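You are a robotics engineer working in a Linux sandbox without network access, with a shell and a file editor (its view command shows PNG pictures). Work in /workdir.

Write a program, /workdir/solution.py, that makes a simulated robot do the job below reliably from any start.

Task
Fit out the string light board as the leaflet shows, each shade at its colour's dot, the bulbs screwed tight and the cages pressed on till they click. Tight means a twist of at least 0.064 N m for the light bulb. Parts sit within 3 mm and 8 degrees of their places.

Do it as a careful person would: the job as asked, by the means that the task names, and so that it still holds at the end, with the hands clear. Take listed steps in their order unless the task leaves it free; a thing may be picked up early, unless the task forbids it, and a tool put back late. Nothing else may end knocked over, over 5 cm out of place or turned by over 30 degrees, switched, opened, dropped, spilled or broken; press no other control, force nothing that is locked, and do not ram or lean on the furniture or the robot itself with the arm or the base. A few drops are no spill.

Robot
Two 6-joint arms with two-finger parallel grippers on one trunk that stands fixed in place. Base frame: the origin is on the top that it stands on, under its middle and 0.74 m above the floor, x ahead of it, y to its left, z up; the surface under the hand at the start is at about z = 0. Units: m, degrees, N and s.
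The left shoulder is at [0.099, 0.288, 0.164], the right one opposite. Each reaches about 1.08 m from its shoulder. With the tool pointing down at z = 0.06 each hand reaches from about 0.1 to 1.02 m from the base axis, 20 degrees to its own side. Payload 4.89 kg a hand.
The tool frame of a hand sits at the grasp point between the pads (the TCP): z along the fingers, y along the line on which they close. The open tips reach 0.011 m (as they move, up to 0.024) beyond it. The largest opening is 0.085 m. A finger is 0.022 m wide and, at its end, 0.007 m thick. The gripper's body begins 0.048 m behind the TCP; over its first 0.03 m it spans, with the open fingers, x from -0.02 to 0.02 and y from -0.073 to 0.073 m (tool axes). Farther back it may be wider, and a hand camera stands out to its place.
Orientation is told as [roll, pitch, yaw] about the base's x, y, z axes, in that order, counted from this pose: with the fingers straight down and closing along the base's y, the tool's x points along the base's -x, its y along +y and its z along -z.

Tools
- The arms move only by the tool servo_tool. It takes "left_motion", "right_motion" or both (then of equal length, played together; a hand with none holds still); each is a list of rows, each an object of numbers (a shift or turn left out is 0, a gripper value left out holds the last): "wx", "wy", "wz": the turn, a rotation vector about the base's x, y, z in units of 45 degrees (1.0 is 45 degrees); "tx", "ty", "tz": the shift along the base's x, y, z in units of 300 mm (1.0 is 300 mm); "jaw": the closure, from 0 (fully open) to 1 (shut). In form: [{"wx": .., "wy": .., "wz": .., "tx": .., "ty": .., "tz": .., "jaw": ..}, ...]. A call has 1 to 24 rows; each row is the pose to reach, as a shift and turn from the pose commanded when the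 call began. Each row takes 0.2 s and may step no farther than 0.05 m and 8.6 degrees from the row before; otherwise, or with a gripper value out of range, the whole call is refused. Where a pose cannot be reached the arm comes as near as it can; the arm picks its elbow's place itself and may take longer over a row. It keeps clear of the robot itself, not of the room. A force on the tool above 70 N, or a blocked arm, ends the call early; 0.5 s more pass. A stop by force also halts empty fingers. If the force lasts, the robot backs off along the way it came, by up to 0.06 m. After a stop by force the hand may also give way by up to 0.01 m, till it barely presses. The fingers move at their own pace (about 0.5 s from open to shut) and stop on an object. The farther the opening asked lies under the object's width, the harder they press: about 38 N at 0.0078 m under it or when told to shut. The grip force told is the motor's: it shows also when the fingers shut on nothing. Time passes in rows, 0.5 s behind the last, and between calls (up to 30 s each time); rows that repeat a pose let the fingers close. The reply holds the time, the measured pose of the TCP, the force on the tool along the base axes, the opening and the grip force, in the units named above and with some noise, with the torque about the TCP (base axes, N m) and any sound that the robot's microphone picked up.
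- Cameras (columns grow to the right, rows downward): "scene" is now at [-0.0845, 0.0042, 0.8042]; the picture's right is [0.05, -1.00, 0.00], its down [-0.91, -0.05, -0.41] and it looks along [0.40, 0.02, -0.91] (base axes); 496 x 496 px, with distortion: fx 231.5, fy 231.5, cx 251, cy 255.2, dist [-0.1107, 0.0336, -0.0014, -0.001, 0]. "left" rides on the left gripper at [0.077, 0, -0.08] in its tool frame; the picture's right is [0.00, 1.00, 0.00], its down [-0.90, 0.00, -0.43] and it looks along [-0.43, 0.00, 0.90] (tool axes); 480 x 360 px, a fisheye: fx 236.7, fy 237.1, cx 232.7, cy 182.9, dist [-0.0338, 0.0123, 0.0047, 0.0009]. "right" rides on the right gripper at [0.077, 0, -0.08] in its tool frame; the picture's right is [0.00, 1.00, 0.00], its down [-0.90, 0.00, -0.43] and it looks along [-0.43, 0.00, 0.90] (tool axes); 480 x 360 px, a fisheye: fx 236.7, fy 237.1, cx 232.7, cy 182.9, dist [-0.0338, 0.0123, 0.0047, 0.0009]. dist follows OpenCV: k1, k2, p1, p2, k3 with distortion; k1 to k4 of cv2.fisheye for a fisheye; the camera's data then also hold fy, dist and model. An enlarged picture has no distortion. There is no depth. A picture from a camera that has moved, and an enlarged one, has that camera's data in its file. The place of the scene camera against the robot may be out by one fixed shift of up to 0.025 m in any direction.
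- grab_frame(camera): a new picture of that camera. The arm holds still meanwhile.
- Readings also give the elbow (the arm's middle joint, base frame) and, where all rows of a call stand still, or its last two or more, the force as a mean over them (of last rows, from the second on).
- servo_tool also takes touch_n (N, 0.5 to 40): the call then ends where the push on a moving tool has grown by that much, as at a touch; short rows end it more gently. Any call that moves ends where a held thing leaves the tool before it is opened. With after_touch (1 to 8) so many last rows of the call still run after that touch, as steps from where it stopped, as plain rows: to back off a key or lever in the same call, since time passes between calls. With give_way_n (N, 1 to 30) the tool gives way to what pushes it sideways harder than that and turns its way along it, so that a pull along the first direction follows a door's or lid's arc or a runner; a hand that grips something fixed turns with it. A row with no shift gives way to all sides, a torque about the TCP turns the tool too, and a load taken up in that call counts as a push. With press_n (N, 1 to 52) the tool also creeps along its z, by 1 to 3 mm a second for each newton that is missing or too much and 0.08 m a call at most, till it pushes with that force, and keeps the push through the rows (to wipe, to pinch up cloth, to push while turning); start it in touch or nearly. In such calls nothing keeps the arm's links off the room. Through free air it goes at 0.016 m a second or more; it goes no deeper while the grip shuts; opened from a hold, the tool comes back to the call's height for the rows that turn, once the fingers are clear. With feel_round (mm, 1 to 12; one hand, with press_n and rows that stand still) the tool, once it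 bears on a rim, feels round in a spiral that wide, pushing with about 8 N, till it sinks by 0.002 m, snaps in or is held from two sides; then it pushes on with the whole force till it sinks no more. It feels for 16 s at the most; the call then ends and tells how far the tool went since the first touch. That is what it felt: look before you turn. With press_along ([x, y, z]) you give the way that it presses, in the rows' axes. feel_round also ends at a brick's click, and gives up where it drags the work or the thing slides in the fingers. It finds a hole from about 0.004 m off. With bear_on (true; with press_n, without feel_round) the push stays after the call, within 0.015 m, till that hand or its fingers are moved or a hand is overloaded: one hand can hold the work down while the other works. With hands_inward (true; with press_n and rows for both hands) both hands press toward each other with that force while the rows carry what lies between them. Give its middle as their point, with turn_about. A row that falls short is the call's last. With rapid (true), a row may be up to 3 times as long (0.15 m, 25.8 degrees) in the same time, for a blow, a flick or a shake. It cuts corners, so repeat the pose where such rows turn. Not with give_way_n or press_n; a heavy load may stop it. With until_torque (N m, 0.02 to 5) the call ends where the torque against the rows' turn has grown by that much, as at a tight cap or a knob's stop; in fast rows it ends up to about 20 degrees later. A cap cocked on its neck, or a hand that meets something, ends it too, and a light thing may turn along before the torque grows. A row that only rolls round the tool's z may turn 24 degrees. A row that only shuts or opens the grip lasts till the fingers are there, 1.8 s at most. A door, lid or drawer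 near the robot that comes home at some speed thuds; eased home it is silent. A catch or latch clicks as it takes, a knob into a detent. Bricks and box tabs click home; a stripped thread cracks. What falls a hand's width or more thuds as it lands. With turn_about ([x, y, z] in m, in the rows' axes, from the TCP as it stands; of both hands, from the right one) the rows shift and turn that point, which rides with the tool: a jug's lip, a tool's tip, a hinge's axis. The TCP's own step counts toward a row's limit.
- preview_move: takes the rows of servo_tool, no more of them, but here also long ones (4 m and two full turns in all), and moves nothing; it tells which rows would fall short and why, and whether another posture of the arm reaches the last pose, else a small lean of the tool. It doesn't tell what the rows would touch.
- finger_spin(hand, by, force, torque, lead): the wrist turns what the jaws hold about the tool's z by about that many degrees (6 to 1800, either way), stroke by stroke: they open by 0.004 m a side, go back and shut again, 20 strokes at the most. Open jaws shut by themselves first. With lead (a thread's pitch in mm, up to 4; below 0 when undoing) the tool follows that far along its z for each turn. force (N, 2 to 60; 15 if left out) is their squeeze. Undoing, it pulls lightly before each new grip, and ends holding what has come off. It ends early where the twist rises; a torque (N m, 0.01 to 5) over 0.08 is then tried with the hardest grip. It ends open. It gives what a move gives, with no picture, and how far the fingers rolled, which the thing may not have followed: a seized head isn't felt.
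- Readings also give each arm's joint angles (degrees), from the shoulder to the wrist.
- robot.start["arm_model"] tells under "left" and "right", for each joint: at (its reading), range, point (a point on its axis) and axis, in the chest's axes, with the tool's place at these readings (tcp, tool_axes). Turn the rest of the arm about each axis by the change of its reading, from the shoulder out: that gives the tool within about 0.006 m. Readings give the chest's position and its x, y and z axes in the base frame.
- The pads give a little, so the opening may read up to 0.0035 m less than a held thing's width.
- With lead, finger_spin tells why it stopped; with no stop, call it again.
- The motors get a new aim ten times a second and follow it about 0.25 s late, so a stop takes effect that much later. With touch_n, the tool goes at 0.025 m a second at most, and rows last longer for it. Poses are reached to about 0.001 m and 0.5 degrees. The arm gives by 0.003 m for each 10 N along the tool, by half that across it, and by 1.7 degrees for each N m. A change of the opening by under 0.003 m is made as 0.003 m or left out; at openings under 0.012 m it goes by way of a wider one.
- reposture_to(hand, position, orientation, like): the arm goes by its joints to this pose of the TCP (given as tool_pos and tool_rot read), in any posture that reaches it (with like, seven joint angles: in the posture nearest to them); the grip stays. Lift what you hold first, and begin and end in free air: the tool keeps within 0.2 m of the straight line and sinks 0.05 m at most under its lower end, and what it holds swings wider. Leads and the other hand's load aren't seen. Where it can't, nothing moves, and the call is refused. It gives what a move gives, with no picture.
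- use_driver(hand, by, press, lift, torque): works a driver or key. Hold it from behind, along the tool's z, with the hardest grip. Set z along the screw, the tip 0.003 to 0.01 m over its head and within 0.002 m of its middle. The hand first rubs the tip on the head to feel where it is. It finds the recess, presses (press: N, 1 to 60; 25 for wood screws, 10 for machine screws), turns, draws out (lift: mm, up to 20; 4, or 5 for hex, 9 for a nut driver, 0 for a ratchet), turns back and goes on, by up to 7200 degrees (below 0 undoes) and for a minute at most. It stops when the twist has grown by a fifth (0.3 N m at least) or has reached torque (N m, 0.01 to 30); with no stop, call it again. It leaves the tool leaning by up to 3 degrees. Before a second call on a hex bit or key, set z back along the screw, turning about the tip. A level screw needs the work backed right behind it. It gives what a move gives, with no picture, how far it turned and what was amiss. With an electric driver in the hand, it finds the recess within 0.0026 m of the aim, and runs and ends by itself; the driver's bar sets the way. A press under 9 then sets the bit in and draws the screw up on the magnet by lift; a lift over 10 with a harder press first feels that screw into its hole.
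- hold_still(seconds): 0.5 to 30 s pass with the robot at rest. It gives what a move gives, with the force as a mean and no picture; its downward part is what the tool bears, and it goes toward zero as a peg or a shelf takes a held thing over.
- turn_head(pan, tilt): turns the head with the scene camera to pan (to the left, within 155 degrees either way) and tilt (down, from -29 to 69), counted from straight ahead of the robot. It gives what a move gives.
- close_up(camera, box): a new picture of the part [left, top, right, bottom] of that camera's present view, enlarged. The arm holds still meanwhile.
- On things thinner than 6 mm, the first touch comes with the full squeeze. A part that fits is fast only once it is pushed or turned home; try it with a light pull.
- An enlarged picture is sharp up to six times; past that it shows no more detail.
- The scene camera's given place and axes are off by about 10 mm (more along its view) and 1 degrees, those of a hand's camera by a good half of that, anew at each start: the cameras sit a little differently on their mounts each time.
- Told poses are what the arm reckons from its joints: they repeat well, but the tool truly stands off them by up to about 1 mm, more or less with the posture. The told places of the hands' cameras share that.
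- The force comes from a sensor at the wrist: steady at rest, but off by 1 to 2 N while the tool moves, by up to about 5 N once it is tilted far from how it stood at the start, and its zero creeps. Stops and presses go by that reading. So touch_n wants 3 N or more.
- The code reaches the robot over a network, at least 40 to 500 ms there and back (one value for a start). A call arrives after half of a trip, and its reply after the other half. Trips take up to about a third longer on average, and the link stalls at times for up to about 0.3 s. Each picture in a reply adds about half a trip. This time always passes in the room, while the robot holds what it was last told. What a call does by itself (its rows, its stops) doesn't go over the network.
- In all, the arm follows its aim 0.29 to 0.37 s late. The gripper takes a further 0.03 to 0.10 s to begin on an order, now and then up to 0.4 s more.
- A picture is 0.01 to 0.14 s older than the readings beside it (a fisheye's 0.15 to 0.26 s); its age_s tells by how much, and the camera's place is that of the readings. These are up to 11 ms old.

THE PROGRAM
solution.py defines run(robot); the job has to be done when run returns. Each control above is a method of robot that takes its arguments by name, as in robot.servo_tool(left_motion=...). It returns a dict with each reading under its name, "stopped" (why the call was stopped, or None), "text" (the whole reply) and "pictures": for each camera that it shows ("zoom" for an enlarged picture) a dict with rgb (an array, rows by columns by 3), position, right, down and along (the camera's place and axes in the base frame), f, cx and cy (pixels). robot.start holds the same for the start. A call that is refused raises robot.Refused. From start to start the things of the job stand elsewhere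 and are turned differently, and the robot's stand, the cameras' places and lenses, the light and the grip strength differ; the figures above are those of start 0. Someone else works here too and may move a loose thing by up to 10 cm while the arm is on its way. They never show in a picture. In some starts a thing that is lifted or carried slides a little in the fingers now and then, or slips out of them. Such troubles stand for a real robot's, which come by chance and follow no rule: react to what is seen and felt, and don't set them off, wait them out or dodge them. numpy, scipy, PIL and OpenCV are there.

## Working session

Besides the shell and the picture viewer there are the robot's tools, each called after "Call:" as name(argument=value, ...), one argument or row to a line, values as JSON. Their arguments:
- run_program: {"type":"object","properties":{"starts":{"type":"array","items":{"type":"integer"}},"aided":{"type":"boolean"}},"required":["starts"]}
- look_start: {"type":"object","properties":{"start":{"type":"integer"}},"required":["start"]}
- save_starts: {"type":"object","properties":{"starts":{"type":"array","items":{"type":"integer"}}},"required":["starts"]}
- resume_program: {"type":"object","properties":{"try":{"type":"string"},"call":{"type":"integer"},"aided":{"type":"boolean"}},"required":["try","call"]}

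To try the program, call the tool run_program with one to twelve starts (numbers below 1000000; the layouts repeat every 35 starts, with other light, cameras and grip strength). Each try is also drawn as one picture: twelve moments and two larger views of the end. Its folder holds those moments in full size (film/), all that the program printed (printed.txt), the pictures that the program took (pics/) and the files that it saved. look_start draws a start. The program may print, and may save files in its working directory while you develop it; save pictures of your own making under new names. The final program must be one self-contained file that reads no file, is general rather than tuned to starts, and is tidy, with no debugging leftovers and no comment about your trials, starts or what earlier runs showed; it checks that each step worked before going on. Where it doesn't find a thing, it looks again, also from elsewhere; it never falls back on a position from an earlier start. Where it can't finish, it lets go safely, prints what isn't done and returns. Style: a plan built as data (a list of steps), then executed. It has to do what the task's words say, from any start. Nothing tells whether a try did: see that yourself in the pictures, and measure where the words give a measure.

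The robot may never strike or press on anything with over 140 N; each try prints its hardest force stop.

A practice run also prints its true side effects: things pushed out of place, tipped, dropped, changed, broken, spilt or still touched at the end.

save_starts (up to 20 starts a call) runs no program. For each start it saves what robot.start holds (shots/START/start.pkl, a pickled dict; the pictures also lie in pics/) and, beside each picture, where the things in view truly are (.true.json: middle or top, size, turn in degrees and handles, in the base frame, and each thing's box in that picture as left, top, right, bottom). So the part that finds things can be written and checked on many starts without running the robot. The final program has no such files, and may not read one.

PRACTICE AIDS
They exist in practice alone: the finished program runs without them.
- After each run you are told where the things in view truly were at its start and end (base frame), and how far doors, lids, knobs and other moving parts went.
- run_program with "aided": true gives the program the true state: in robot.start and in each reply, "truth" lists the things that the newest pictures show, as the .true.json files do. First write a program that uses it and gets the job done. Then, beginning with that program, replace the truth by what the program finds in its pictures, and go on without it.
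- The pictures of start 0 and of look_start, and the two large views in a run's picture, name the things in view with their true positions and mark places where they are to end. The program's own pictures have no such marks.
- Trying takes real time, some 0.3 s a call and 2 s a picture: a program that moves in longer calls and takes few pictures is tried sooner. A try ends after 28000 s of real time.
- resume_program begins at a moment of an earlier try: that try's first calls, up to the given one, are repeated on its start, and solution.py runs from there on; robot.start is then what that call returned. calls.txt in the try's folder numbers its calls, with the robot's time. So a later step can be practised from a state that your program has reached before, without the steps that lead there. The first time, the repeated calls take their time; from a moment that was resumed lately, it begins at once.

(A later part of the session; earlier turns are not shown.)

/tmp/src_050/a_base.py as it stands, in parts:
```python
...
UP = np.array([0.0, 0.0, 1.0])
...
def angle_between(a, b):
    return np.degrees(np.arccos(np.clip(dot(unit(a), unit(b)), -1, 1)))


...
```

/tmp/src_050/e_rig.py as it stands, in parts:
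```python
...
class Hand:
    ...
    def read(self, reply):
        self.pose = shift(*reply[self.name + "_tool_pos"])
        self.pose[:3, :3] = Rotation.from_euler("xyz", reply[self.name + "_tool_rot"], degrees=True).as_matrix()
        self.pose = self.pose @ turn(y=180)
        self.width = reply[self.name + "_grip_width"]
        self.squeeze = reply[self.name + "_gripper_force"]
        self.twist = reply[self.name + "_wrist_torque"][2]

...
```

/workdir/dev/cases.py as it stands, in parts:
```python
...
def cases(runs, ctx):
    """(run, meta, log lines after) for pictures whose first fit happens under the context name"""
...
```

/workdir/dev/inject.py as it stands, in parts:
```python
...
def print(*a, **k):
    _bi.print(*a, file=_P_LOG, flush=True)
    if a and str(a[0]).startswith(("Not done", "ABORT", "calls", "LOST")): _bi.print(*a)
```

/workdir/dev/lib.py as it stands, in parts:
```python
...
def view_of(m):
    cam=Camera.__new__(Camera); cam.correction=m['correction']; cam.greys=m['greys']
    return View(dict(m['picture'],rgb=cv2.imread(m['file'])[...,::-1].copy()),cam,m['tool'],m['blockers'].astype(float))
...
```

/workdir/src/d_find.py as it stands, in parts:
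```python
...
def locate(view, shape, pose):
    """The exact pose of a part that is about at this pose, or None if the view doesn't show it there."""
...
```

```bash
cd /workdir; cat src/g_job.py
```

```text
# ---------------------------------------------------------------- the work

# Where the left hand looks from; the right one does the same, mirrored.
SURVEY = [hand_pose(*view) for view in (
    ((0.32, 0.60, 0.32), 0, 25), ((0.42, 0.42, 0.34), 0, 15), ((0.52, 0.26, 0.36), 0, 15),
    ((0.42, 0.12, 0.34), 0, 15), ((0.28, 0.12, 0.28), 0, 25), ((0.33, 0.33, 0.28), 0, 30))]
FURTHER_SURVEY = [hand_pose(*view) for view in (
    ((0.48, 0.50, 0.32), 0, 0), ((0.38, 0.22, 0.24), -60, 20), ((0.36, 0.0, 0.24), -60, 20),
    ((0.20, 0.0, 0.24), -90, 20), ((0.20, -0.2, 0.28), -90, 0), ((0.24, 0.68, 0.28), 90, 20))]
CALIBRATION = [hand_pose((0, 0, 0.25)), shift(z=0.14) @ turn(x=25) @ hand_pose((0, 0, 0)),
               hand_pose((-0.04, 0, 0.14), 0, -25),
               *(hand_pose((-0.07, 0.04, 0.15), yaw) for yaw in (60, 0, -60, -120, -170))]

THREAD_LEAD = 0.003
FIRST_TURN = 150      # degrees by which a bulb is started in its thread
STROKE = 320          # degrees that the wrist turns with one grip
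BINDING_TURN = 110    # degrees before its end from where a bulb is turned gently
TIGHT_TWIST = 0.10    # N m, well over the 0.064 asked for
WORKING_REACH = 0.78  # from an arm's base, for work on a socket
ATTEMPTS = 14

Step = namedtuple("Step", "action shape socket")


class Job:
    """The steps of the work. Each raises Setback if it didn't work, and can then be run again."""

    def __init__(self, robot):
        self.rig, self.bench = Rig(robot), Bench()
        self.hand = self.rig.hands[0]    # the hand at work
        self.pick = None                 # the way last chosen to take a part
        self.calibrated = set()
        self.begun = set()               # (shape, socket) for each part that has been brought to the board
        self.doubtful = set()            # those of them that a falling part may have knocked off since
        head = robot.start["pictures"]["scene"]
        self.centre_on(head["position"][1] - head["position"][2] * head["along"][1] / head["along"][2])

    def centre_on(self, y):
        """Moves the area to search toward work that is far to one side; tells whether it moved much."""
        before, aside = self.bench.centre[1], np.clip(y, -0.3, 0.3) * (abs(y) > 0.2)
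        self.bench.centre, self.rig.sidelines = (AREA_X, aside), placed(shift(y=aside), SIDELINES)
        return abs(aside - before) > 0.15

    def placers(self, step):
        """The hands that can work on the step's socket, the nearer one first."""
        def span(hand):
            return np.linalg.norm((self.bench.seat(step.socket, 0)[:3, 3] * hand.arm.mirror - hand.arm.base)[:2])

        nearer, farther = sorted(self.rig.hands, key=span)
        return [nearer, farther] if span(farther) < WORKING_REACH else [nearer]

    def move(self, hand, goal, opening=None):
        self.rig.travel(hand, goal, self.bench.solids(), opening)

    def make_way(self, hand, goal=None):
        """Has the other hand parked, and so that this one can get to the goal."""
        other, solids = self.rig.other(hand), self.bench.solids()
        for park in sorted(map(other.arm.sided, PARKS), key=lambda park: not near(park, other.aim, 0.01, 5)):
            if self.rig.route(other, park, solids) is not None and (
                    goal is None or self.rig.route(hand, goal, solids, other_pose=park) is not None):
                return self.move(other, park)
        raise Setback(f"the {other.name} arm can't make way")

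    # ------------------------------------------------ looking

    def look_from(self, hand, poses):
        """Whole views from those of the poses that the hand can get to."""
        self.make_way(hand)
        self.hand, views = hand, []
        for pose in poses:
            if self.rig.route(hand, pose, self.bench.solids(), gripper_balls(FULL_OPENING)) is not None:
                self.move(hand, pose, FULL_OPENING)
                views.append(self.rig.picture(hand))
        return views

    def look_round(self, poses):
        hands, aside = (self.hand, self.rig.other(self.hand)), shift(y=self.bench.centre[1])
        return [view for hand in hands for view in self.look_from(hand, [aside @ hand.arm.sided(at) for at in poses])]

    def survey(self):
        """Finds everything on the table afresh; looks from other places too if something is missing."""
        bench = self.bench
        views = self.look_round(SURVEY)
        try:
            bench.find_fixtures(views)
        except Setback:
            bench.find_fixtures(self.look_round(FURTHER_SURVEY))
        if self.centre_on(bench.board[1, 3]):
            views = self.look_round(SURVEY)
            bench.find_fixtures(views)
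        for hand in (self.hand, self.rig.other(self.hand)):
            if hand not in self.calibrated:
                self.calibrate(hand)
        bench.find_loose(views, anyhow=False)
        if bench.not_there[1:] or any(map(bench.missing, STOCK)):
            bench.find_loose(views + self.look_round(FURTHER_SURVEY), anyhow=True)

    def calibrate(self, hand):
        """Corrects a hand camera's place from views of the dots: of the near ones, if the board is far away."""
        board = self.bench.board
        nearer = shift(y=np.clip(-hand.arm.side * board[1, 3] - 0.2, 0, 0.2))
        views = self.look_from(hand, [board @ hand.arm.sided(nearer @ pose) for pose in CALIBRATION])
        agreed = 0
        if len(views) > 4:
            board, _ = calibrate(views, [match([view], BOARD_BLOTS[1:], [board], 0.016, (0.06, 0.18), 0.0015)[0][1]
                                         for view in views])
            board, agreed = calibrate(views, [board] * len(views))
        if agreed < 0.55:
            hand.camera.correction = np.eye(4)
            raise Setback(f"the {hand.name} camera's views of the dots don't agree")
        self.bench.board = board
        self.calibrated.add(hand)

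    def sight_part(self, hand, part):
        """A close look at a loose part and its neighbours; another one if the part is off the picture's middle."""
        reach = (part.shape.size + 0.02) * np.concatenate([np.eye(3), -np.eye(3)])
        for _ in range(3):
            expected = part.pose
            view = self.rig.picture(hand, expected[:3, 3] + reach)
            pose = locate(view, part.shape, expected)
            if pose is None:
                self.bench.not_there.append(part)
                self.bench.stale = True
                raise Setback(f"the {part.shape.kind} is not where it was seen")
            part.pose = pose
            if near(pose, expected, 0.02, np.inf):
                break
        self.bench.tray = fit_tray([view], self.bench.tray, 0.004)
        for other in self.bench.loose:
            if other is not part and near(other.pose, pose, 0.1, np.inf):
                seen, support = fit([view], other.shape.outline, other.pose, (0.005, 0.005, 0.001, 1, 1, 8))
                other.pose = seen if support > 1.3 * other.shape.plain else other.pose

    def sight_socket(self, hand, socket, points):
        """A close-up of the points and the dots round a socket, from which the board's pose is renewed."""
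        bench, middle = self.bench, np.clip(socket, 1, 3)
        dots = box_corners((DOT_X - 0.012,), SOCKET_Y[[middle - 1, middle + 1]] + (0.012, -0.012), (DOT_Z,))
        view = self.rig.picture(hand, np.concatenate([carry(bench.board, dots), points]))
        board, support = fit_board([view], bench.board)
        if support < 0.45:
            bench.stale = True
            self.move(hand, bench.board @ hand_pose((0, 0, 0.26)))
            whole = self.rig.picture(hand)
            bench.find_board([whole])
            bench.board = fit_board([whole], bench.board)[0]
            raise Setback("the board is not where it was seen")
        bench.board = board
        return view

    def sight_load(self, hand, view):
        """Renews where the held part is in the fingers: it may have slid down, or else swung between them.

        Held from its top, it is midway between the fingers; the camera's place is trimmed till it shows so.
        """
        shape = LOOK_IN_FINGERS.get(hand.load, hand.load)
        taken, support, enough = hand.pose @ hand.grasp, 0, max(shape.plain, SURE)
        if fit_to_place(hand):
            guesses = [shift(z=-slid) @ taken for slid in np.arange(0, 0.45 * shape.half_length + 0.002, 0.003)]
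            pose, support = best_fit([view], shape, guesses, (0.002, 0.002, 0.003, 0.3, 0.3, 0.3))
            if support > max(1.2 * shape.plain, SURE):
                hand.camera.correction = shift(-carry(inverse(hand.pose), pose[:3, 3])[1]) @ hand.camera.correction
        if support < enough and not shape.flat:
            middle, axis = hand.grasp[:3, 3], hand.grasp[:3, 2]
            pinch = shift(*middle + axis * dot(0.008 * UP - middle, axis))
            guesses = [hand.pose @ shift(z=slid) @ pinch @ turn(y=swung) @ inverse(pinch) @ hand.grasp
                       for swung in sorted(range(-96, 97, 12), key=abs) for slid in (0, 0.005, 0.01)]
            pose, support = best_fit([view], shape, guesses, (0.002, 0.002, 0.002, 1.5, 8, 1.5), hand.pose[:3, :3])
        if support > shape.plain:
            hand.grasp = centred(inverse(hand.pose) @ pose)
        if support < enough:
            self.put_down(hand)
            raise Setback("the part is not in the fingers as it was taken")

    def inspect(self, step, height):
        """A close-up of the place over the step's socket where its part is to be."""
        hand, bench, shape = self.hand, self.bench, step.shape
        above = bench.seat(step.socket, SEAT_HEIGHT[shape.kind] + shape.half_length) @ hand_pose((0, 0, 0.05))
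        self.make_way(hand, above)
        self.move(hand, above)
        return self.sight_socket(hand, step.socket, carry(bench.seat(step.socket, height), shape.balls[:, :3] * 1.5))

    def sits(self, step, view, height, leeway):
        """Whether the view shows the step's part upright on its socket, at this height or within the leeway of it."""
        guesses = [self.bench.seat(step.socket, height + high) for high in (0, 2 * leeway / 3, -2 * leeway / 3)]
        pose, support = best_fit([view], step.shape, guesses, (0.0015, 0.0015, 0.003, 1, 1, 1))
        return support > 1.3 * step.shape.plain and abs(pose[2, 3] - height) < leeway

    def perched(self, step, view):
        """The pose of the step's part if the view shows it on the socket in any way at all, else None."""
        shape, seat = step.shape, self.bench.seat(step.socket, SEAT_HEIGHT[step.shape.kind])
        guesses = [seat @ shift(z=high) @ turn(*tilt) for high in (0, 0.008, 0.016)
                   for tilt in ((0, 0), (0, 30), (0, -30), (25, 0), (-25, 0))]
        pose, support = best_fit([view], shape, guesses, (0.0015, 0.0015, 0.006, 8, 8, 8))
        tinted = likeness(shape.colour, view.colours(carry(seat, circle(0.8 * shape.radius, 0.008))[None])).mean()
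        return pose if support > 0.8 * shape.plain or (shape.flat and tinted > 0.25) else None

    def take_stock(self, step):
        """Notes whether the step's part is fitted, lies loose on its socket or isn't there; rights a cocked ring."""
        bench, key, height = self.bench, (step.shape, step.socket), SEAT_HEIGHT[step.shape.kind]
        for _ in range(4):
            view = self.inspect(step, height)
            seated = self.sits(step, view, *SEATED[step.shape.kind])
            pose = None if seated else self.perched(step, view)
            if pose is None or step.shape is not RING:
                break
            self.seat_ring(step, high_side(view, bench.seat(step.socket, COCKED_HEIGHT)))
        else:
            raise Setback("the ring hangs on the neck")
        bench.loose = [part for part in bench.loose if bench.socket_under(part) != step.socket]
        height = bench.fitted.pop(key, height)
        if seated:
            bench.fitted[key] = height
        elif pose is not None:
            bench.loose.append(Part(step.shape, pose))
        else:
            bench.stale |= bench.missing(step.shape) > 0
        return seated

    # ------------------------------------------------ handling

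    def close_on(self, hand, shape, hold, tool):
        """Goes in to a grasp and closes the fingers; lets go again if they don't find the part's width."""
        rig, opening = self.rig, hand.opening
        rig.slide(hand, tool @ shift(z=-min(HOVER, np.linalg.norm(hand.aim[:3, 3] - tool[:3, 3]))))
        if rig.slide(hand, tool, 0.045, touch_n=6):
            if not near(hand.pose, tool, 0.004, 5):
                raise Setback("the fingers met something on the way in")
            rig.slide(hand, hand.aim @ shift(z=tip_reach(opening) - tip_reach(hold.closed) - 0.0015))
        rig.grip(hand, hold.closed)
        found = hand.squeeze < 12 if shape is RING else -0.005 < hand.width - hold.width < 0.003
        if not (hand.holds() and found):
            rig.grip(hand, opening)
            raise Setback(f"the fingers didn't find the {shape.kind}")

    def fetch(self, step):
        """Takes a loose part for the step and lifts it: the one that lies on its socket, if any does."""
        rig, bench, shape = self.rig, self.bench, step.shape
        if bench.stale or not bench.loose_parts(shape):
            self.survey()
        parts = bench.loose_parts(shape)
        if not parts:
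            raise Setback(f"no {shape.kind} is to be seen")
        parts = [part for part in parts if bench.socket_under(part) == step.socket] or parts
        pick = self.pick = choose_pick(rig, bench, parts, rig.hands, self.placers(step))
        hand = self.hand = pick.hand
        for _ in range(4):
            self.move(rig.other(hand), pick.park)
            self.move(hand, pick.tool @ shift(z=-HOVER), pick.opening)
            self.sight_part(hand, pick.part)
            pick = self.pick = choose_pick(rig, bench, [pick.part], [hand], self.placers(step))
            if near(hand.aim, pick.tool @ shift(z=-HOVER), 0.012, 16) and near(rig.other(hand).aim, pick.park, 0.01, 5):
                break
        else:
            raise Setback(f"the {shape.kind} seems to lie differently at each look")
        if pick.gap < -0.007 and not any(near(failed, pick.tool, 0.04, np.inf) for failed in bench.mishaps):
            raise Setback(f"no room for the fingers round the {shape.kind}")
        rig.follow(hand, [hand.aim], pick.opening)
        self.close_on(hand, shape, pick.hold, pick.tool)
        hand.load, hand.grasp = shape, centred(inverse(hand.pose) @ pick.part.pose)
        rig.slide(hand, hand.aim @ shift(z=-0.045), 0.015)
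        bench.loose.remove(pick.part)
        if pick.hold.cost >= MAKESHIFT or (shape is RING and pick.part.pose[2, 3] > RING.half_length + 0.001):
            self.pick = None
            self.put_down(hand)
            raise Setback(f"the {shape.kind} had to be moved to where it can be taken well")

    def hand_over(self):
        """Passes the part to the other hand, which takes it from the top; stops short if it has shifted meanwhile."""
        rig, giver, taker = self.rig, self.hand, self.rig.other(self.hand)
        shape, hold = giver.load, HOLDS[giver.load.kind][0]
        self.make_way(giver)
        offer, take = choose_offer(rig, self.bench, giver, hold.width + 0.018)
        self.move(giver, offer)
        self.sight_load(giver, rig.picture(giver, carry(giver.pose @ giver.grasp, shape.balls[:, :3] * 1.6)))
        part = giver.pose @ giver.grasp
        tool = frame(part[:3, 3], part[:3, 2], -take[:3, 0]) @ inverse(hold.grasp)
        if near(tool, take, 0.007, 8):
            rig.travel(taker, tool @ shift(z=-HOVER), self.bench.solids() + [shape.solid(part)], hold.width + 0.018)
            self.close_on(taker, shape, hold, tool)
            taker.load, taker.grasp, self.hand = shape, centred(inverse(taker.pose) @ part), taker
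            self.let_go(giver, 0.06)

    def let_go(self, hand, back=0.03):
        hand.load = None
        self.rig.grip(hand, min(hand.width + 0.014, FULL_OPENING))
        self.rig.slide(hand, hand.aim @ shift(z=-back), 0.02)

    def put_down(self, hand):
        """Sets what the hand may hold on a free spot of the table."""
        rig, bench = self.rig, self.bench
        if hand.holds():
            self.make_way(hand)
            tool = choose_spot(rig, bench, hand)
            self.move(hand, shift(z=HOVER) @ tool)
            rig.slide(hand, tool, 0.045, touch_n=4)
            bench.loose.append(Part(hand.load, hand.pose @ hand.grasp))
        else:
            bench.stale = True
        self.let_go(hand)

    def over_socket(self, step, height):
        """The pose of the hand that holds its part upright over the socket at this height."""
        grasp = self.hand.grasp
        return self.bench.seat(step.socket, height) @ inverse(frame(grasp[:3, 3], grasp[:3, 2], (-1, 0, 0)))

    # ------------------------------------------------ the steps

    def put_on(self, step):
        """Puts a part on its socket, unless it is seen to be there; a bulb is also started in its thread."""
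        rig, shape = self.rig, step.shape
        if self.hand.load is None:
            if self.hand not in self.placers(step):
                self.hand = rig.other(self.hand)
            if (shape, step.socket) in self.begun and self.take_stock(step):
                return
        if self.hand.load is not shape:
            self.check_below(step)
            self.fetch(step)
        self.begun.add((shape, step.socket))
        self.line_up(step)
        hand, rig.heard = self.hand, ""
        if shape is not RING:    # squashed by the fingers, a ring fits over the neck only as they open
            self.lower(hand, step)
        if shape is BULB:
            self.start_thread(hand, step)
        self.let_go(hand)
        if not self.take_stock(step):
            raise Setback(f"the {shape.kind} doesn't sit on its socket")

    def check_below(self, step):
        """Makes sure of the unfastened part that the step's one goes on, if that is in doubt and can be seen."""
        below = {"shade": RING, "bulb": SHADES[COLOURS[step.socket]]}.get(step.shape.kind)
        covered = step.socket in map(self.bench.socket_under, self.bench.loose_parts(step.shape))
        if (below, step.socket) in self.doubtful and not covered:
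            self.put_on(step._replace(shape=below))
            self.doubtful.remove((below, step.socket))

    def line_up(self, step):
        """Brings the held part upright over its socket, just clear of it, by what the camera shows of both."""
        shape = step.shape
        entry = ENTRY_HEIGHT[shape.kind] + shape.half_length
        for _ in range(6):
            if not fit_to_place(self.hand):
                self.hand_over()
                continue
            hand, above = self.hand, self.over_socket(step, entry + 0.008)
            self.make_way(hand, above)
            self.move(hand, above)
            points = carry(hand.pose @ hand.grasp, shape.balls[:, :3] * 1.6)
            view = self.sight_socket(hand, step.socket, points)
            self.sight_load(hand, view)
            self.bench.board = fit_board([view], self.bench.board)[0]
            if fit_to_place(hand) and near(hand.pose, self.over_socket(step, entry + 0.008), 0.005, 4):
                return self.rig.home_in(hand, self.over_socket(step, entry + 0.001))
        raise Setback(f"the {shape.kind} doesn't stay put in the fingers")

    def lower(self, hand, step):
        """Lowers the part till it bears on its seat, feeling round for the way in if it catches."""
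        def too_high():
            return (hand.pose @ hand.grasp)[2, 3] > height + 0.0025

        height = SEAT_HEIGHT[step.shape.kind]
        if not self.rig.slide(hand, self.over_socket(step, height - 0.007), 0.045, touch_n=4):
            raise Setback(f"the {step.shape.kind} met no seat")
        if too_high():
            self.rig.feel_round(hand)
        if too_high():
            raise Setback(f"the {step.shape.kind} caught on the way down")

    def seat_ring(self, step, high):
        """Levels a ring that hangs on the neck with its high side at this heading, then presses it down."""
        rig, bench = self.rig, self.bench

        def edge_at(out, facing, lean):
            """The shut fingers lean to the high side, with their low edge just over the neck, so far out."""
            edge = bench.seat(step.socket, ENTRY_HEIGHT["ring"] + 0.002)[:3, 3] + out * heading(high)
            return hand_pose(edge, high + 90 - 90 * facing, lean * facing) @ shift(0.011 * facing, 0, -tip_reach(0))

        def tips_at(height, turned):
            return hand_pose(bench.seat(step.socket, height + tip_reach(0.027))[:3, 3], (high + turned + 90) % 180 - 90)

        def ease(way):
            hand, facing, lean = way
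            park = rig.other(hand).arm.sided(PARKS[0])
            body = rig.clearance(hand, approach(edge_at(0, facing, lean), 0.025), [], gripper_balls(0), park)[1].min()
            return min(body, BODY_MARGIN) + 0.001 * (2 * (hand is self.hand) + facing * heading(high)[0] + lean)

        hand, facing, lean = max(product(self.placers(step), (1, -1), (25, 17, 10)), key=ease)
        if hand is not self.hand:
            self.hand = hand
            self.inspect(step, COCKED_HEIGHT)
        inner, outer = edge_at(-0.004, facing, lean), edge_at(0.009, facing, lean)
        self.make_way(hand, inner @ shift(z=-0.025))
        self.move(hand, inner @ shift(z=-0.025), 0.002)
        rig.home_in(hand, inner @ shift(z=-0.014))
        if not rig.slide(hand, inner, 0.002, touch_n=4):
            rig.slide(hand, outer, 0.001, touch_n=8)
        rig.slide(hand, hand.aim @ shift(z=-0.022))
        for turned in (90, 0, 45, -45):
            self.move(hand, tips_at(0.08, turned), 0.027)
            rig.slide(hand, tips_at(0.054, turned), 0.002, touch_n=10)
            stuck = hand.pose[2, 3] > tips_at(0.0555, turned)[2, 3]
            rig.slide(hand, tips_at(0.08, turned), opening=0.05)
            if not stuck:
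                return

    def start_thread(self, hand, step):
        """Turns the bulb a first bit about the socket's own axis."""
        axis = self.bench.seat(step.socket, 0)
        angles = np.arange(7.5, min(hand.arm.clockwise_room(hand.aim), FIRST_TURN), 7.5)
        screws = [axis @ turn(z=-angle) @ shift(z=-THREAD_LEAD * angle / 360) @ inverse(axis) for angle in angles]
        hand.load = None    # from here on it is not to be pulled at
        self.rig.follow(hand, [screw @ hand.aim for screw in screws], until_torque=0.08)
        if hand.holds() and (hand.pose @ hand.grasp)[2, 3] > SEAT_HEIGHT["bulb"] + 0.0025:
            hand.load = BULB
            raise Setback("the bulb didn't take the thread")

    def tighten(self, step):
        """Screws a started bulb in, stroke by stroke, till the twist shows it tight."""
        self.put_on(step)
        rig, hand, bench, hold, key = self.rig, self.hand, self.bench, HOLDS["bulb"][0], (BULB, step.socket)
        bench.fitted[key] = min(bench.fitted[key], SEAT_HEIGHT["bulb"] - THREAD_LEAD * FIRST_TURN / 360)

        def wound_back():
            tool = bench.seat(step.socket, max(bench.fitted[key], TIGHT_HEIGHT)) @ inverse(hold.grasp)
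            return tool @ turn(z=hand.arm.clockwise_room(tool) - STROKE)

        self.move(hand, wound_back() @ shift(z=-0.05), hold.width + 0.012)
        slack = rig.mean_twist(hand)
        for _ in range(6):
            self.close_on(hand, BULB, hold, wound_back())
            if self.stroke(hand, key, slack):
                break
            rig.grip(hand, hold.width + 0.012)
            rig.roll(hand, hand.arm.clockwise_room(hand.aim) - STROKE)
        else:
            raise Setback("the bulb turns without getting tight")
        self.let_go(hand)
        if not self.sits(step, self.inspect(step, TIGHT_HEIGHT), TIGHT_HEIGHT, 0.002):
            raise Setback("the bulb is tight, but not down in its socket")
        bench.fitted[key] = TIGHT_HEIGHT

    def stroke(self, hand, key, slack):
        """Turns the held bulb till it is tight or the wrist is at its end, gently where it may bind."""
        rig, fitted, binds = self.rig, self.bench.fitted, False
        while (room := hand.arm.clockwise_room(hand.aim)) > 6:
            free = (fitted[key] - TIGHT_HEIGHT) / THREAD_LEAD * 360 - BINDING_TURN
            if binds:
                rig.roll(hand, 4)
                if hand.twist - slack > TIGHT_TWIST - 0.01 and rig.mean_twist(hand) - slack > TIGHT_TWIST:
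                    return True
                binds = hand.twist - slack > 0.025
            else:
                degrees, pace = (min(free, room), 23) if free > 20 else (room, 6)
                binds = rig.roll(hand, degrees, pace, THREAD_LEAD, until_torque=0.06)
            fitted[key] -= THREAD_LEAD * (room - hand.arm.clockwise_room(hand.aim)) / 360
        return False

    def press(self, step):
        """Presses a cage home with the tips of the shut fingers."""
        self.put_on(step)
        rig, hand = self.rig, self.hand
        top = self.bench.seat(step.socket, SEAT_HEIGHT["cage"] + CAGE.half_length) @ hand_pose((0, 0, tip_reach(0)))
        for force in (20, 30):
            self.move(hand, top @ shift(z=-0.018), 0.002)
            rig.slide(hand, top @ shift(z=-0.003))
            rig.slide(hand, top @ shift(z=0.016), 0.002, touch_n=force)
            rig.slide(hand, top @ shift(z=-0.018), rest=1)
            if "snap" in rig.heard or "click" in rig.heard:
                return
        raise Setback("the cage didn't click")

    # ------------------------------------------------ running a plan

    def rise(self):
        for hand in self.rig.hands:
            self.rig.slide(hand, raised(hand.aim, 0.36), 0.045)

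    def recover(self, afresh):
        """After a setback: frees the hands that hold nothing and draws them back; afresh also puts a load down,
        parks both hands, changes hands, and looks round if anything is in doubt.
        """
        if self.pick:
            self.bench.mishaps.append(self.pick.tool)
            self.pick = None
        for hand in (self.rig.other(self.hand), self.hand):
            if hand.load is not None and not hand.holds():
                self.bench.stale |= self.bench.missing(hand.load) > 0
                hand.load, self.doubtful = None, set(self.begun)
            if hand.load is None and hand.holds():
                self.rig.grip(hand, min(hand.width + 0.014, FULL_OPENING))
            if hand.aim[2, 3] < 0.24:
                with suppress(Setback):
                    self.rig.slide(hand, hand.aim @ shift(z=-0.05), rest=2)
        if afresh:
            self.stand_clear()
            self.hand = self.rig.other(self.hand)
            if self.bench.stale:
                self.survey()

    def attempt(self, action, *arguments):
        """Runs an action, and again after each setback; tells whether it worked in the end."""
        for count in range(ATTEMPTS):
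            try:
                if count:
                    self.bench.stale |= count % 6 == 0
                    self.recover(afresh=count % 2 == 0)
                action(self, *arguments)
                return True
            except Setback as setback:
                print(f"{action.__name__}: {setback}")
        return False

    def stand_clear(self):
        if self.hand.load is not None:
            self.put_down(self.hand)
        for hand in (self.hand, self.rig.other(self.hand)):
            self.make_way(hand)


PLAN = (
    [Step(Job.put_on, RING, socket) for socket in range(5)]
    + [Step(Job.put_on, SHADES[colour], socket) for socket, colour in enumerate(COLOURS)]
    + [Step(action, BULB, socket) for socket in range(5) for action in (Job.put_on, Job.tighten)]
    + [Step(action, CAGE, socket) for socket in range(5) for action in (Job.put_on, Job.press)]
)


def run(robot):
    job = Job(robot)
    ready = job.attempt(Job.rise) and job.attempt(Job.survey)
    undone = []
    for step in PLAN:
        if not ready or any(step.socket == earlier.socket for earlier in undone):
            undone.append(step)
        elif not job.attempt(step.action, step):
            undone.append(step)
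            job.attempt(Job.stand_clear)
    job.attempt(Job.stand_clear)
    for step in undone:
        print(f"Not done: {step.action.__name__} the {step.shape.kind} at the {COLOURS[step.socket]} dot")
    if not undone:
        print("The board is fitted out.")
```

```bash
cd /workdir; cat build.sh; ./build.sh final; python -m py_compile solution.py && echo ok; awk 'length>120' solution.py | wc -l; wc -l solution.py
```

```text
#!/bin/bash
# build.sh [final] | [stop N] | [resume RUN STEP [STOP]]
cd /workdir
cat src/*.py > solution.py
[ "$1" = final ] && exit 0
cat dev/harness.py >> solution.py
[ "$1" = stop ] && echo "STOP_AT = $2" >> solution.py
if [ "$1" = resume ]; then python3 - "$2" "$3" "${4:-99}" <<'P'
import sys,pickle,base64
n,b=pickle.load(open(f'/workdir/runs/{sys.argv[1]}/meta.pkl','rb'))['states'][int(sys.argv[2])]
open('/workdir/solution.py','a').write(f"RESUME = ({sys.argv[2]}, {n}, {base64.b64encode(b)!r})\nSTOP_AT = {sys.argv[3]}\n"); print('call',n)
P
fi
python3 -c "
import os; os.chdir('/tmp'); exec(compile(open('/workdir/solution.py').read(),'s','exec'))"
ok
0
1917 solution.py
```

```bash
cd /workdir; sed -n 205,262p src/d_find.py; cat /tmp/u5.py | head -40
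```

```text
    back = inverse(view.pose)
    rims, normals, colours = dot_outline(carry(inverse(board), view.origin))
    points, normals = carry(board, rims), normals @ board[:3, :3].T
    offsets, weights = edge_offsets(view, points, normals, colours, 0.002)
    good = view.sees(points) & (weights > 0.5)
    good &= np.repeat(good.reshape(5, -1).mean(axis=1) > 0.6, len(good) // 5)
    rays = unit(carry(back, points + offsets[:, None] * normals))
    normals = normals @ back[:3, :3].T
    return rims[good], unit(normals - dot(normals, rays)[:, None] * rays)[good]


def resting_poses(shape, centre, anyhow=False):
    """The ways a part usually rests at a place on the table; with anyhow, also on top of things and leaning."""
    def lying(tilt, height, step=15):
        return [frame((*centre[:2], height), (turn(z=yaw) @ turn(y=tilt))[:3, 2]) for yaw in range(0, 360, step)]

    upright = shape.half_length + (0.007 if shape is BULB else 0)
    poses = [shift(*centre[:2], upright)] + ([] if shape.flat else lying(90, shape.radius))
    if shape is BULB or anyhow:
        foot = shape.half_length, shape.radius * (0.3 if shape is BULB else 1), 0
        for tilt in (25, 45, 68, 90) if shape.flat else (45,):
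            poses += lying(tilt, dot(heading(tilt), foot), 30)
            if shape.flat and tilt < 90:
                poses += lying(tilt, dot(heading(tilt), foot) + 0.02, 30)
    if anyhow:
        poses += [shift(*centre[:2], shape.half_length + 0.02)] + lying(90, shape.radius + 0.015, 30)
        poses += [frame((*centre[:2], shape.half_length), -UP)]
    return poses


def match_resting(views, shape, centre, anyhow, reach):
    return match(views, shape.blots, resting_poses(shape, centre, anyhow), reach, 1.6 * shape.size + 0.012, 0.002)


def locate(view, shape, pose):
    """The exact pose of a part that is about at this pose, or None if the view doesn't show it there."""
    spread, best = (0.008, 0.008, 0.004, 12, 12, 12), (pose, 0.0)
    for anyhow in (False, True):
        likely = [guess for _, guess in match_resting([view], shape, pose[:3, 3], anyhow, 0.032)]
        found = best_fit([view], shape, [pose] + likely[:4 if anyhow else 2], spread)
        end_for_end = [guess for guess in likely if dot(guess[:3, 2], found[0][:3, 2]) < -0.9][:2]
        best = max(best, found, key=by_credit)
        if shape is not RING:
            best = max(best, best_fit([view], shape, end_for_end + [found[0] @ turn(x=180)], spread), key=by_credit)
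        if best[1] > max(shape.plain, SURE):
            break
    return settled(view, shape, best[0]) if best[1] > min(shape.plain, 0.5) else None


def settled(view, shape, pose):
    """A pose that is nearly one of rest on the table is fitted again as just that."""
    if shape is RING and pose[2, 2] < 0:
        pose = pose @ turn(x=180)
    standing = resting_poses(shape, pose[:3, 3])[0]
    for rest in (standing, frame((*pose[:2, 3], shape.radius), pose[:3, 2] * (1, 1, 0))):
        if abs(rest[2, 3] - pose[2, 3]) < 0.0035 and angle_between(rest[:3, 2], pose[:3, 2]) < 7:
            return fit([view], shape.outline, rest, (0.005, 0.005, 0.0001, 0.1, 0.1, 8), reach=0.003)[0]
    return pose
exec(open('/workdir/dev/lib.py').read()); exec(open('/workdir/dev/cases.py').read())
import sys,time
runs=[os.path.basename(d) for d in sorted(glob.glob('runs/041_start*')+glob.glob('runs/037_start*')+glob.glob('runs/045*')) if os.path.exists(d+'/log.txt')][int(sys.argv[1])::2]
class FakeJob:
    def put_down(s,h): pass
n=0; bad=[]
for m in cases(runs,'sight_load'):
    name,g,(P,s)=m['fits'][0]; shape=BYNAME[name]
    if shape.flat: continue
    P,s=m['fits'][-1][2]
    class H: pass
    h=H(); h.load=BULB if shape.kind=='bulb' else CAGE; h.pose=m['tool']; h.grasp=inverse(m['tool'])@g; v=view_of(m); h.camera=v.camera
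    try: Job.sight_load(FakeJob(),h,v); ok=True
    except Setback: ok=False
    old=centred(inverse(m['tool'])@P); n+=1
    if not ok or not near(old,h.grasp,0.0012,2): print(m['run'],m['n'],name,f'{s:.2f}',ok,(1e3*(h.grasp-old)[:3,3]).round(1),round(angle_between(h.grasp[:3,2],old[:3,2]),1),flush=True)
print('load',n); n=0
for m in cases(runs,'sight_part'):
    name,g,_=m['fits'][0]; shape=BYNAME[name]
    if shape is not CAGE: continue
    P,s=max((f[2] for f in m['fits']),key=by_credit); n+=1
    L=locate(view_of(m),shape,g)
    if L is None or np.linalg.norm(L[:3,3]-P[:3,3])>0.004 or angle_between(L[:3,2],P[:3,2])>8: print(m['run'],m['n'],f'{s:.2f}',L is not None and (L[:3,3].round(3),P[:3,3].round(3)),flush=True)
print('part',n)
```

```bash
cd /workdir; cat > /tmp/u9.py <<'E'
exec(open('/workdir/dev/lib.py').read()); exec(open('/workdir/dev/cases.py').read())
import sys,time
runs=[os.path.basename(d) for d in sorted(glob.glob('runs/051_start*')) if os.path.exists(d+'/log.txt')][int(sys.argv[1])::2]
n=0;t0=time.time()
for m in cases(runs,'sight_part'):
    if not m['fits']: continue
    name,g,_=m['fits'][0]; shape=BYNAME[name]
    P,s=max((f[2] for f in m['fits']),key=by_credit)
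    if s>0.75: continue
    n+=1
    L=locate(view_of(m),shape,g)
    print(m['run'],m['n'],name,f'{s:.2f}',None if L is None else (L[:3,3].round(3),round(angle_between(L[:3,2],UP))),flush=True)
    if time.time()-t0>70: break
print(n)
E
(timeout 100 python /tmp/u9.py 0 > /tmp/u9a.txt 2>&1 &) ; timeout 100 python /tmp/u9.py 1 > /tmp/u9b.txt 2>&1; sleep 5; head -30 /tmp/u9a.txt /tmp/u9b.txt
```

```text
==> /tmp/u9a.txt <==
051_start300 657 cage 0.62 (array([0.48 , 0.302, 0.025]), 90)
051_start300 665 cage 0.75 (array([0.493, 0.437, 0.025]), 90)
051_start300 722 cage 0.64 (array([0.41 , 0.29 , 0.025]), 90)
051_start300 772 cage 0.70 (array([ 0.386, -0.312,  0.025]), 90)
051_start300 784 cage 0.66 (array([ 0.474, -0.199,  0.025]), 90)
051_start304 492 cage 0.66 (array([0.415, 0.383, 0.025]), 90)
051_start304 528 cage 0.61 (array([0.33 , 0.45 , 0.025]), 90)
051_start304 544 cage 0.66 (array([0.239, 0.153, 0.025]), 90)
051_start304 581 cage 0.51 (array([0.351, 0.278, 0.038]), 0)
051_start304 619 cage 0.69 (array([0.351, 0.282, 0.038]), 0)
051_start304 682 cage 0.68 (array([0.27 , 0.133, 0.025]), 90)
051_start309 565 bulb 0.60 (array([ 0.431, -0.46 ,  0.019]), 90)
051_start309 688 cage 0.59 (array([ 0.387, -0.043,  0.025]), 90)
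051_start309 701 cage 0.52 (array([ 0.286, -0.161,  0.038]), 0)
051_start309 740 cage 0.23 None
051_start309 791 cage 0.34 (array([ 0.377, -0.377,  0.104]), 6)
051_start309 793 cage 0.63 (array([ 0.379, -0.381,  0.101]), 17)
051_start309 795 cage 0.61 (array([ 0.379, -0.381,  0.1  ]), 14)
051_start309 818 cage 0.47 (array([ 0.476, -0.176,  0.038]), 0)
051_start309 885 cage 0.67 (array([ 0.268, -0.088,  0.025]), 90)
051_start309 946 cage 0.59 (array([ 0.314, -0.111,  0.038]), 0)
051_start313 666 cage 0.62 (array([ 0.433, -0.483,  0.025]), 90)
051_start313 702 cage 0.69 (array([ 0.369, -0.535,  0.038]), 0)
051_start313 729 cage 0.69 (array([0.351, 0.277, 0.038]), 0)
051_start313 774 cage 0.73 (array([0.424, 0.37 , 0.025]), 90)
051_start319 602 cage 0.62 (array([ 0.377, -0.454,  0.025]), 90)
051_start319 638 cage 0.70 (array([ 0.372, -0.495,  0.025]), 90)
051_start319 674 cage 0.66 (array([ 0.465, -0.314,  0.038]), 0)
051_start319 717 cage 0.70 (array([0.478, 0.249, 0.025]), 90)
051_start319 754 cage 0.62 (array([0.216, 0.038, 0.025]), 90)

==> /tmp/u9b.txt <==
051_start302 581 cage 0.61 (array([ 0.405, -0.422,  0.025]), 90)
051_start302 618 cage 0.62 (array([ 0.377, -0.34 ,  0.025]), 90)
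051_start302 654 cage 0.70 (array([0.536, 0.21 , 0.025]), 90)
051_start302 693 cage 0.67 (array([ 0.06 , -0.086,  0.025]), 90)
051_start302 695 cage 0.74 (array([ 0.06 , -0.086,  0.025]), 90)
051_start302 734 cage 0.73 (array([0.411, 0.379, 0.025]), 90)
051_start302 785 cage 0.57 (array([ 0.375, -0.134,  0.101]), 11)
051_start302 787 cage 0.53 (array([ 0.375, -0.134,  0.099]), 9)
051_start306 702 bulb 0.63 (array([0.422, 0.175, 0.019]), 90)
051_start306 778 cage 0.68 (array([0.459, 0.504, 0.025]), 90)
051_start306 787 cage 0.69 (array([0.459, 0.387, 0.025]), 90)
051_start306 846 cage 0.18 None
051_start306 874 cage 0.75 (array([ 0.476, -0.23 ,  0.025]), 90)
051_start306 912 cage 0.65 (array([ 0.146, -0.139,  0.025]), 90)
051_start306 951 cage 0.66 (array([0.232, 0.06 , 0.038]), 0)
051_start306 1006 cage 0.64 (array([0.232, 0.03 , 0.038]), 0)
051_start306 1036 cage 0.65 (array([0.24 , 0.033, 0.038]), 0)
051_start306 1071 cage 0.55 (array([0.238, 0.061, 0.038]), 0)
051_start311 335 blue 0.27 None
051_start311 664 cage 0.63 (array([0.512, 0.322, 0.025]), 90)
051_start311 677 cage 0.55 (array([0.282, 0.247, 0.038]), 0)
051_start311 702 cage 0.69 (array([ 0.447, -0.423,  0.025]), 90)
051_start311 739 cage 0.66 (array([0.239, 0.117, 0.025]), 90)
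051_start311 771 cage 0.74 (array([ 0.501, -0.306,  0.025]), 90)
051_start311 809 cage 0.69 (array([0.08 , 0.173, 0.025]), 90)
051_start316 317 yellow 0.26 None
051_start316 377 yellow 0.39 (array([ 0.357, -0.037,  0.047]), 55)
051_start316 436 yellow 0.46 (array([ 0.356, -0.037,  0.047]), 56)
051_start316 497 yellow 0.28 None
051_start316 555 yellow 0.44 None
```

```bash
cd /workdir; ./build.sh final; cp solution.py /tmp/solution_052.py; rm -rf /tmp/src_052; cp -r src /tmp/src_052; tail -5 solution.py
```

```text
    job.attempt(Job.stand_clear)
    for step in undone:
        print(f"Not done: {step.action.__name__} the {step.shape.kind} at the {COLOURS[step.socket]} dot")
    if not undone:
        print("The board is fitted out.")
```

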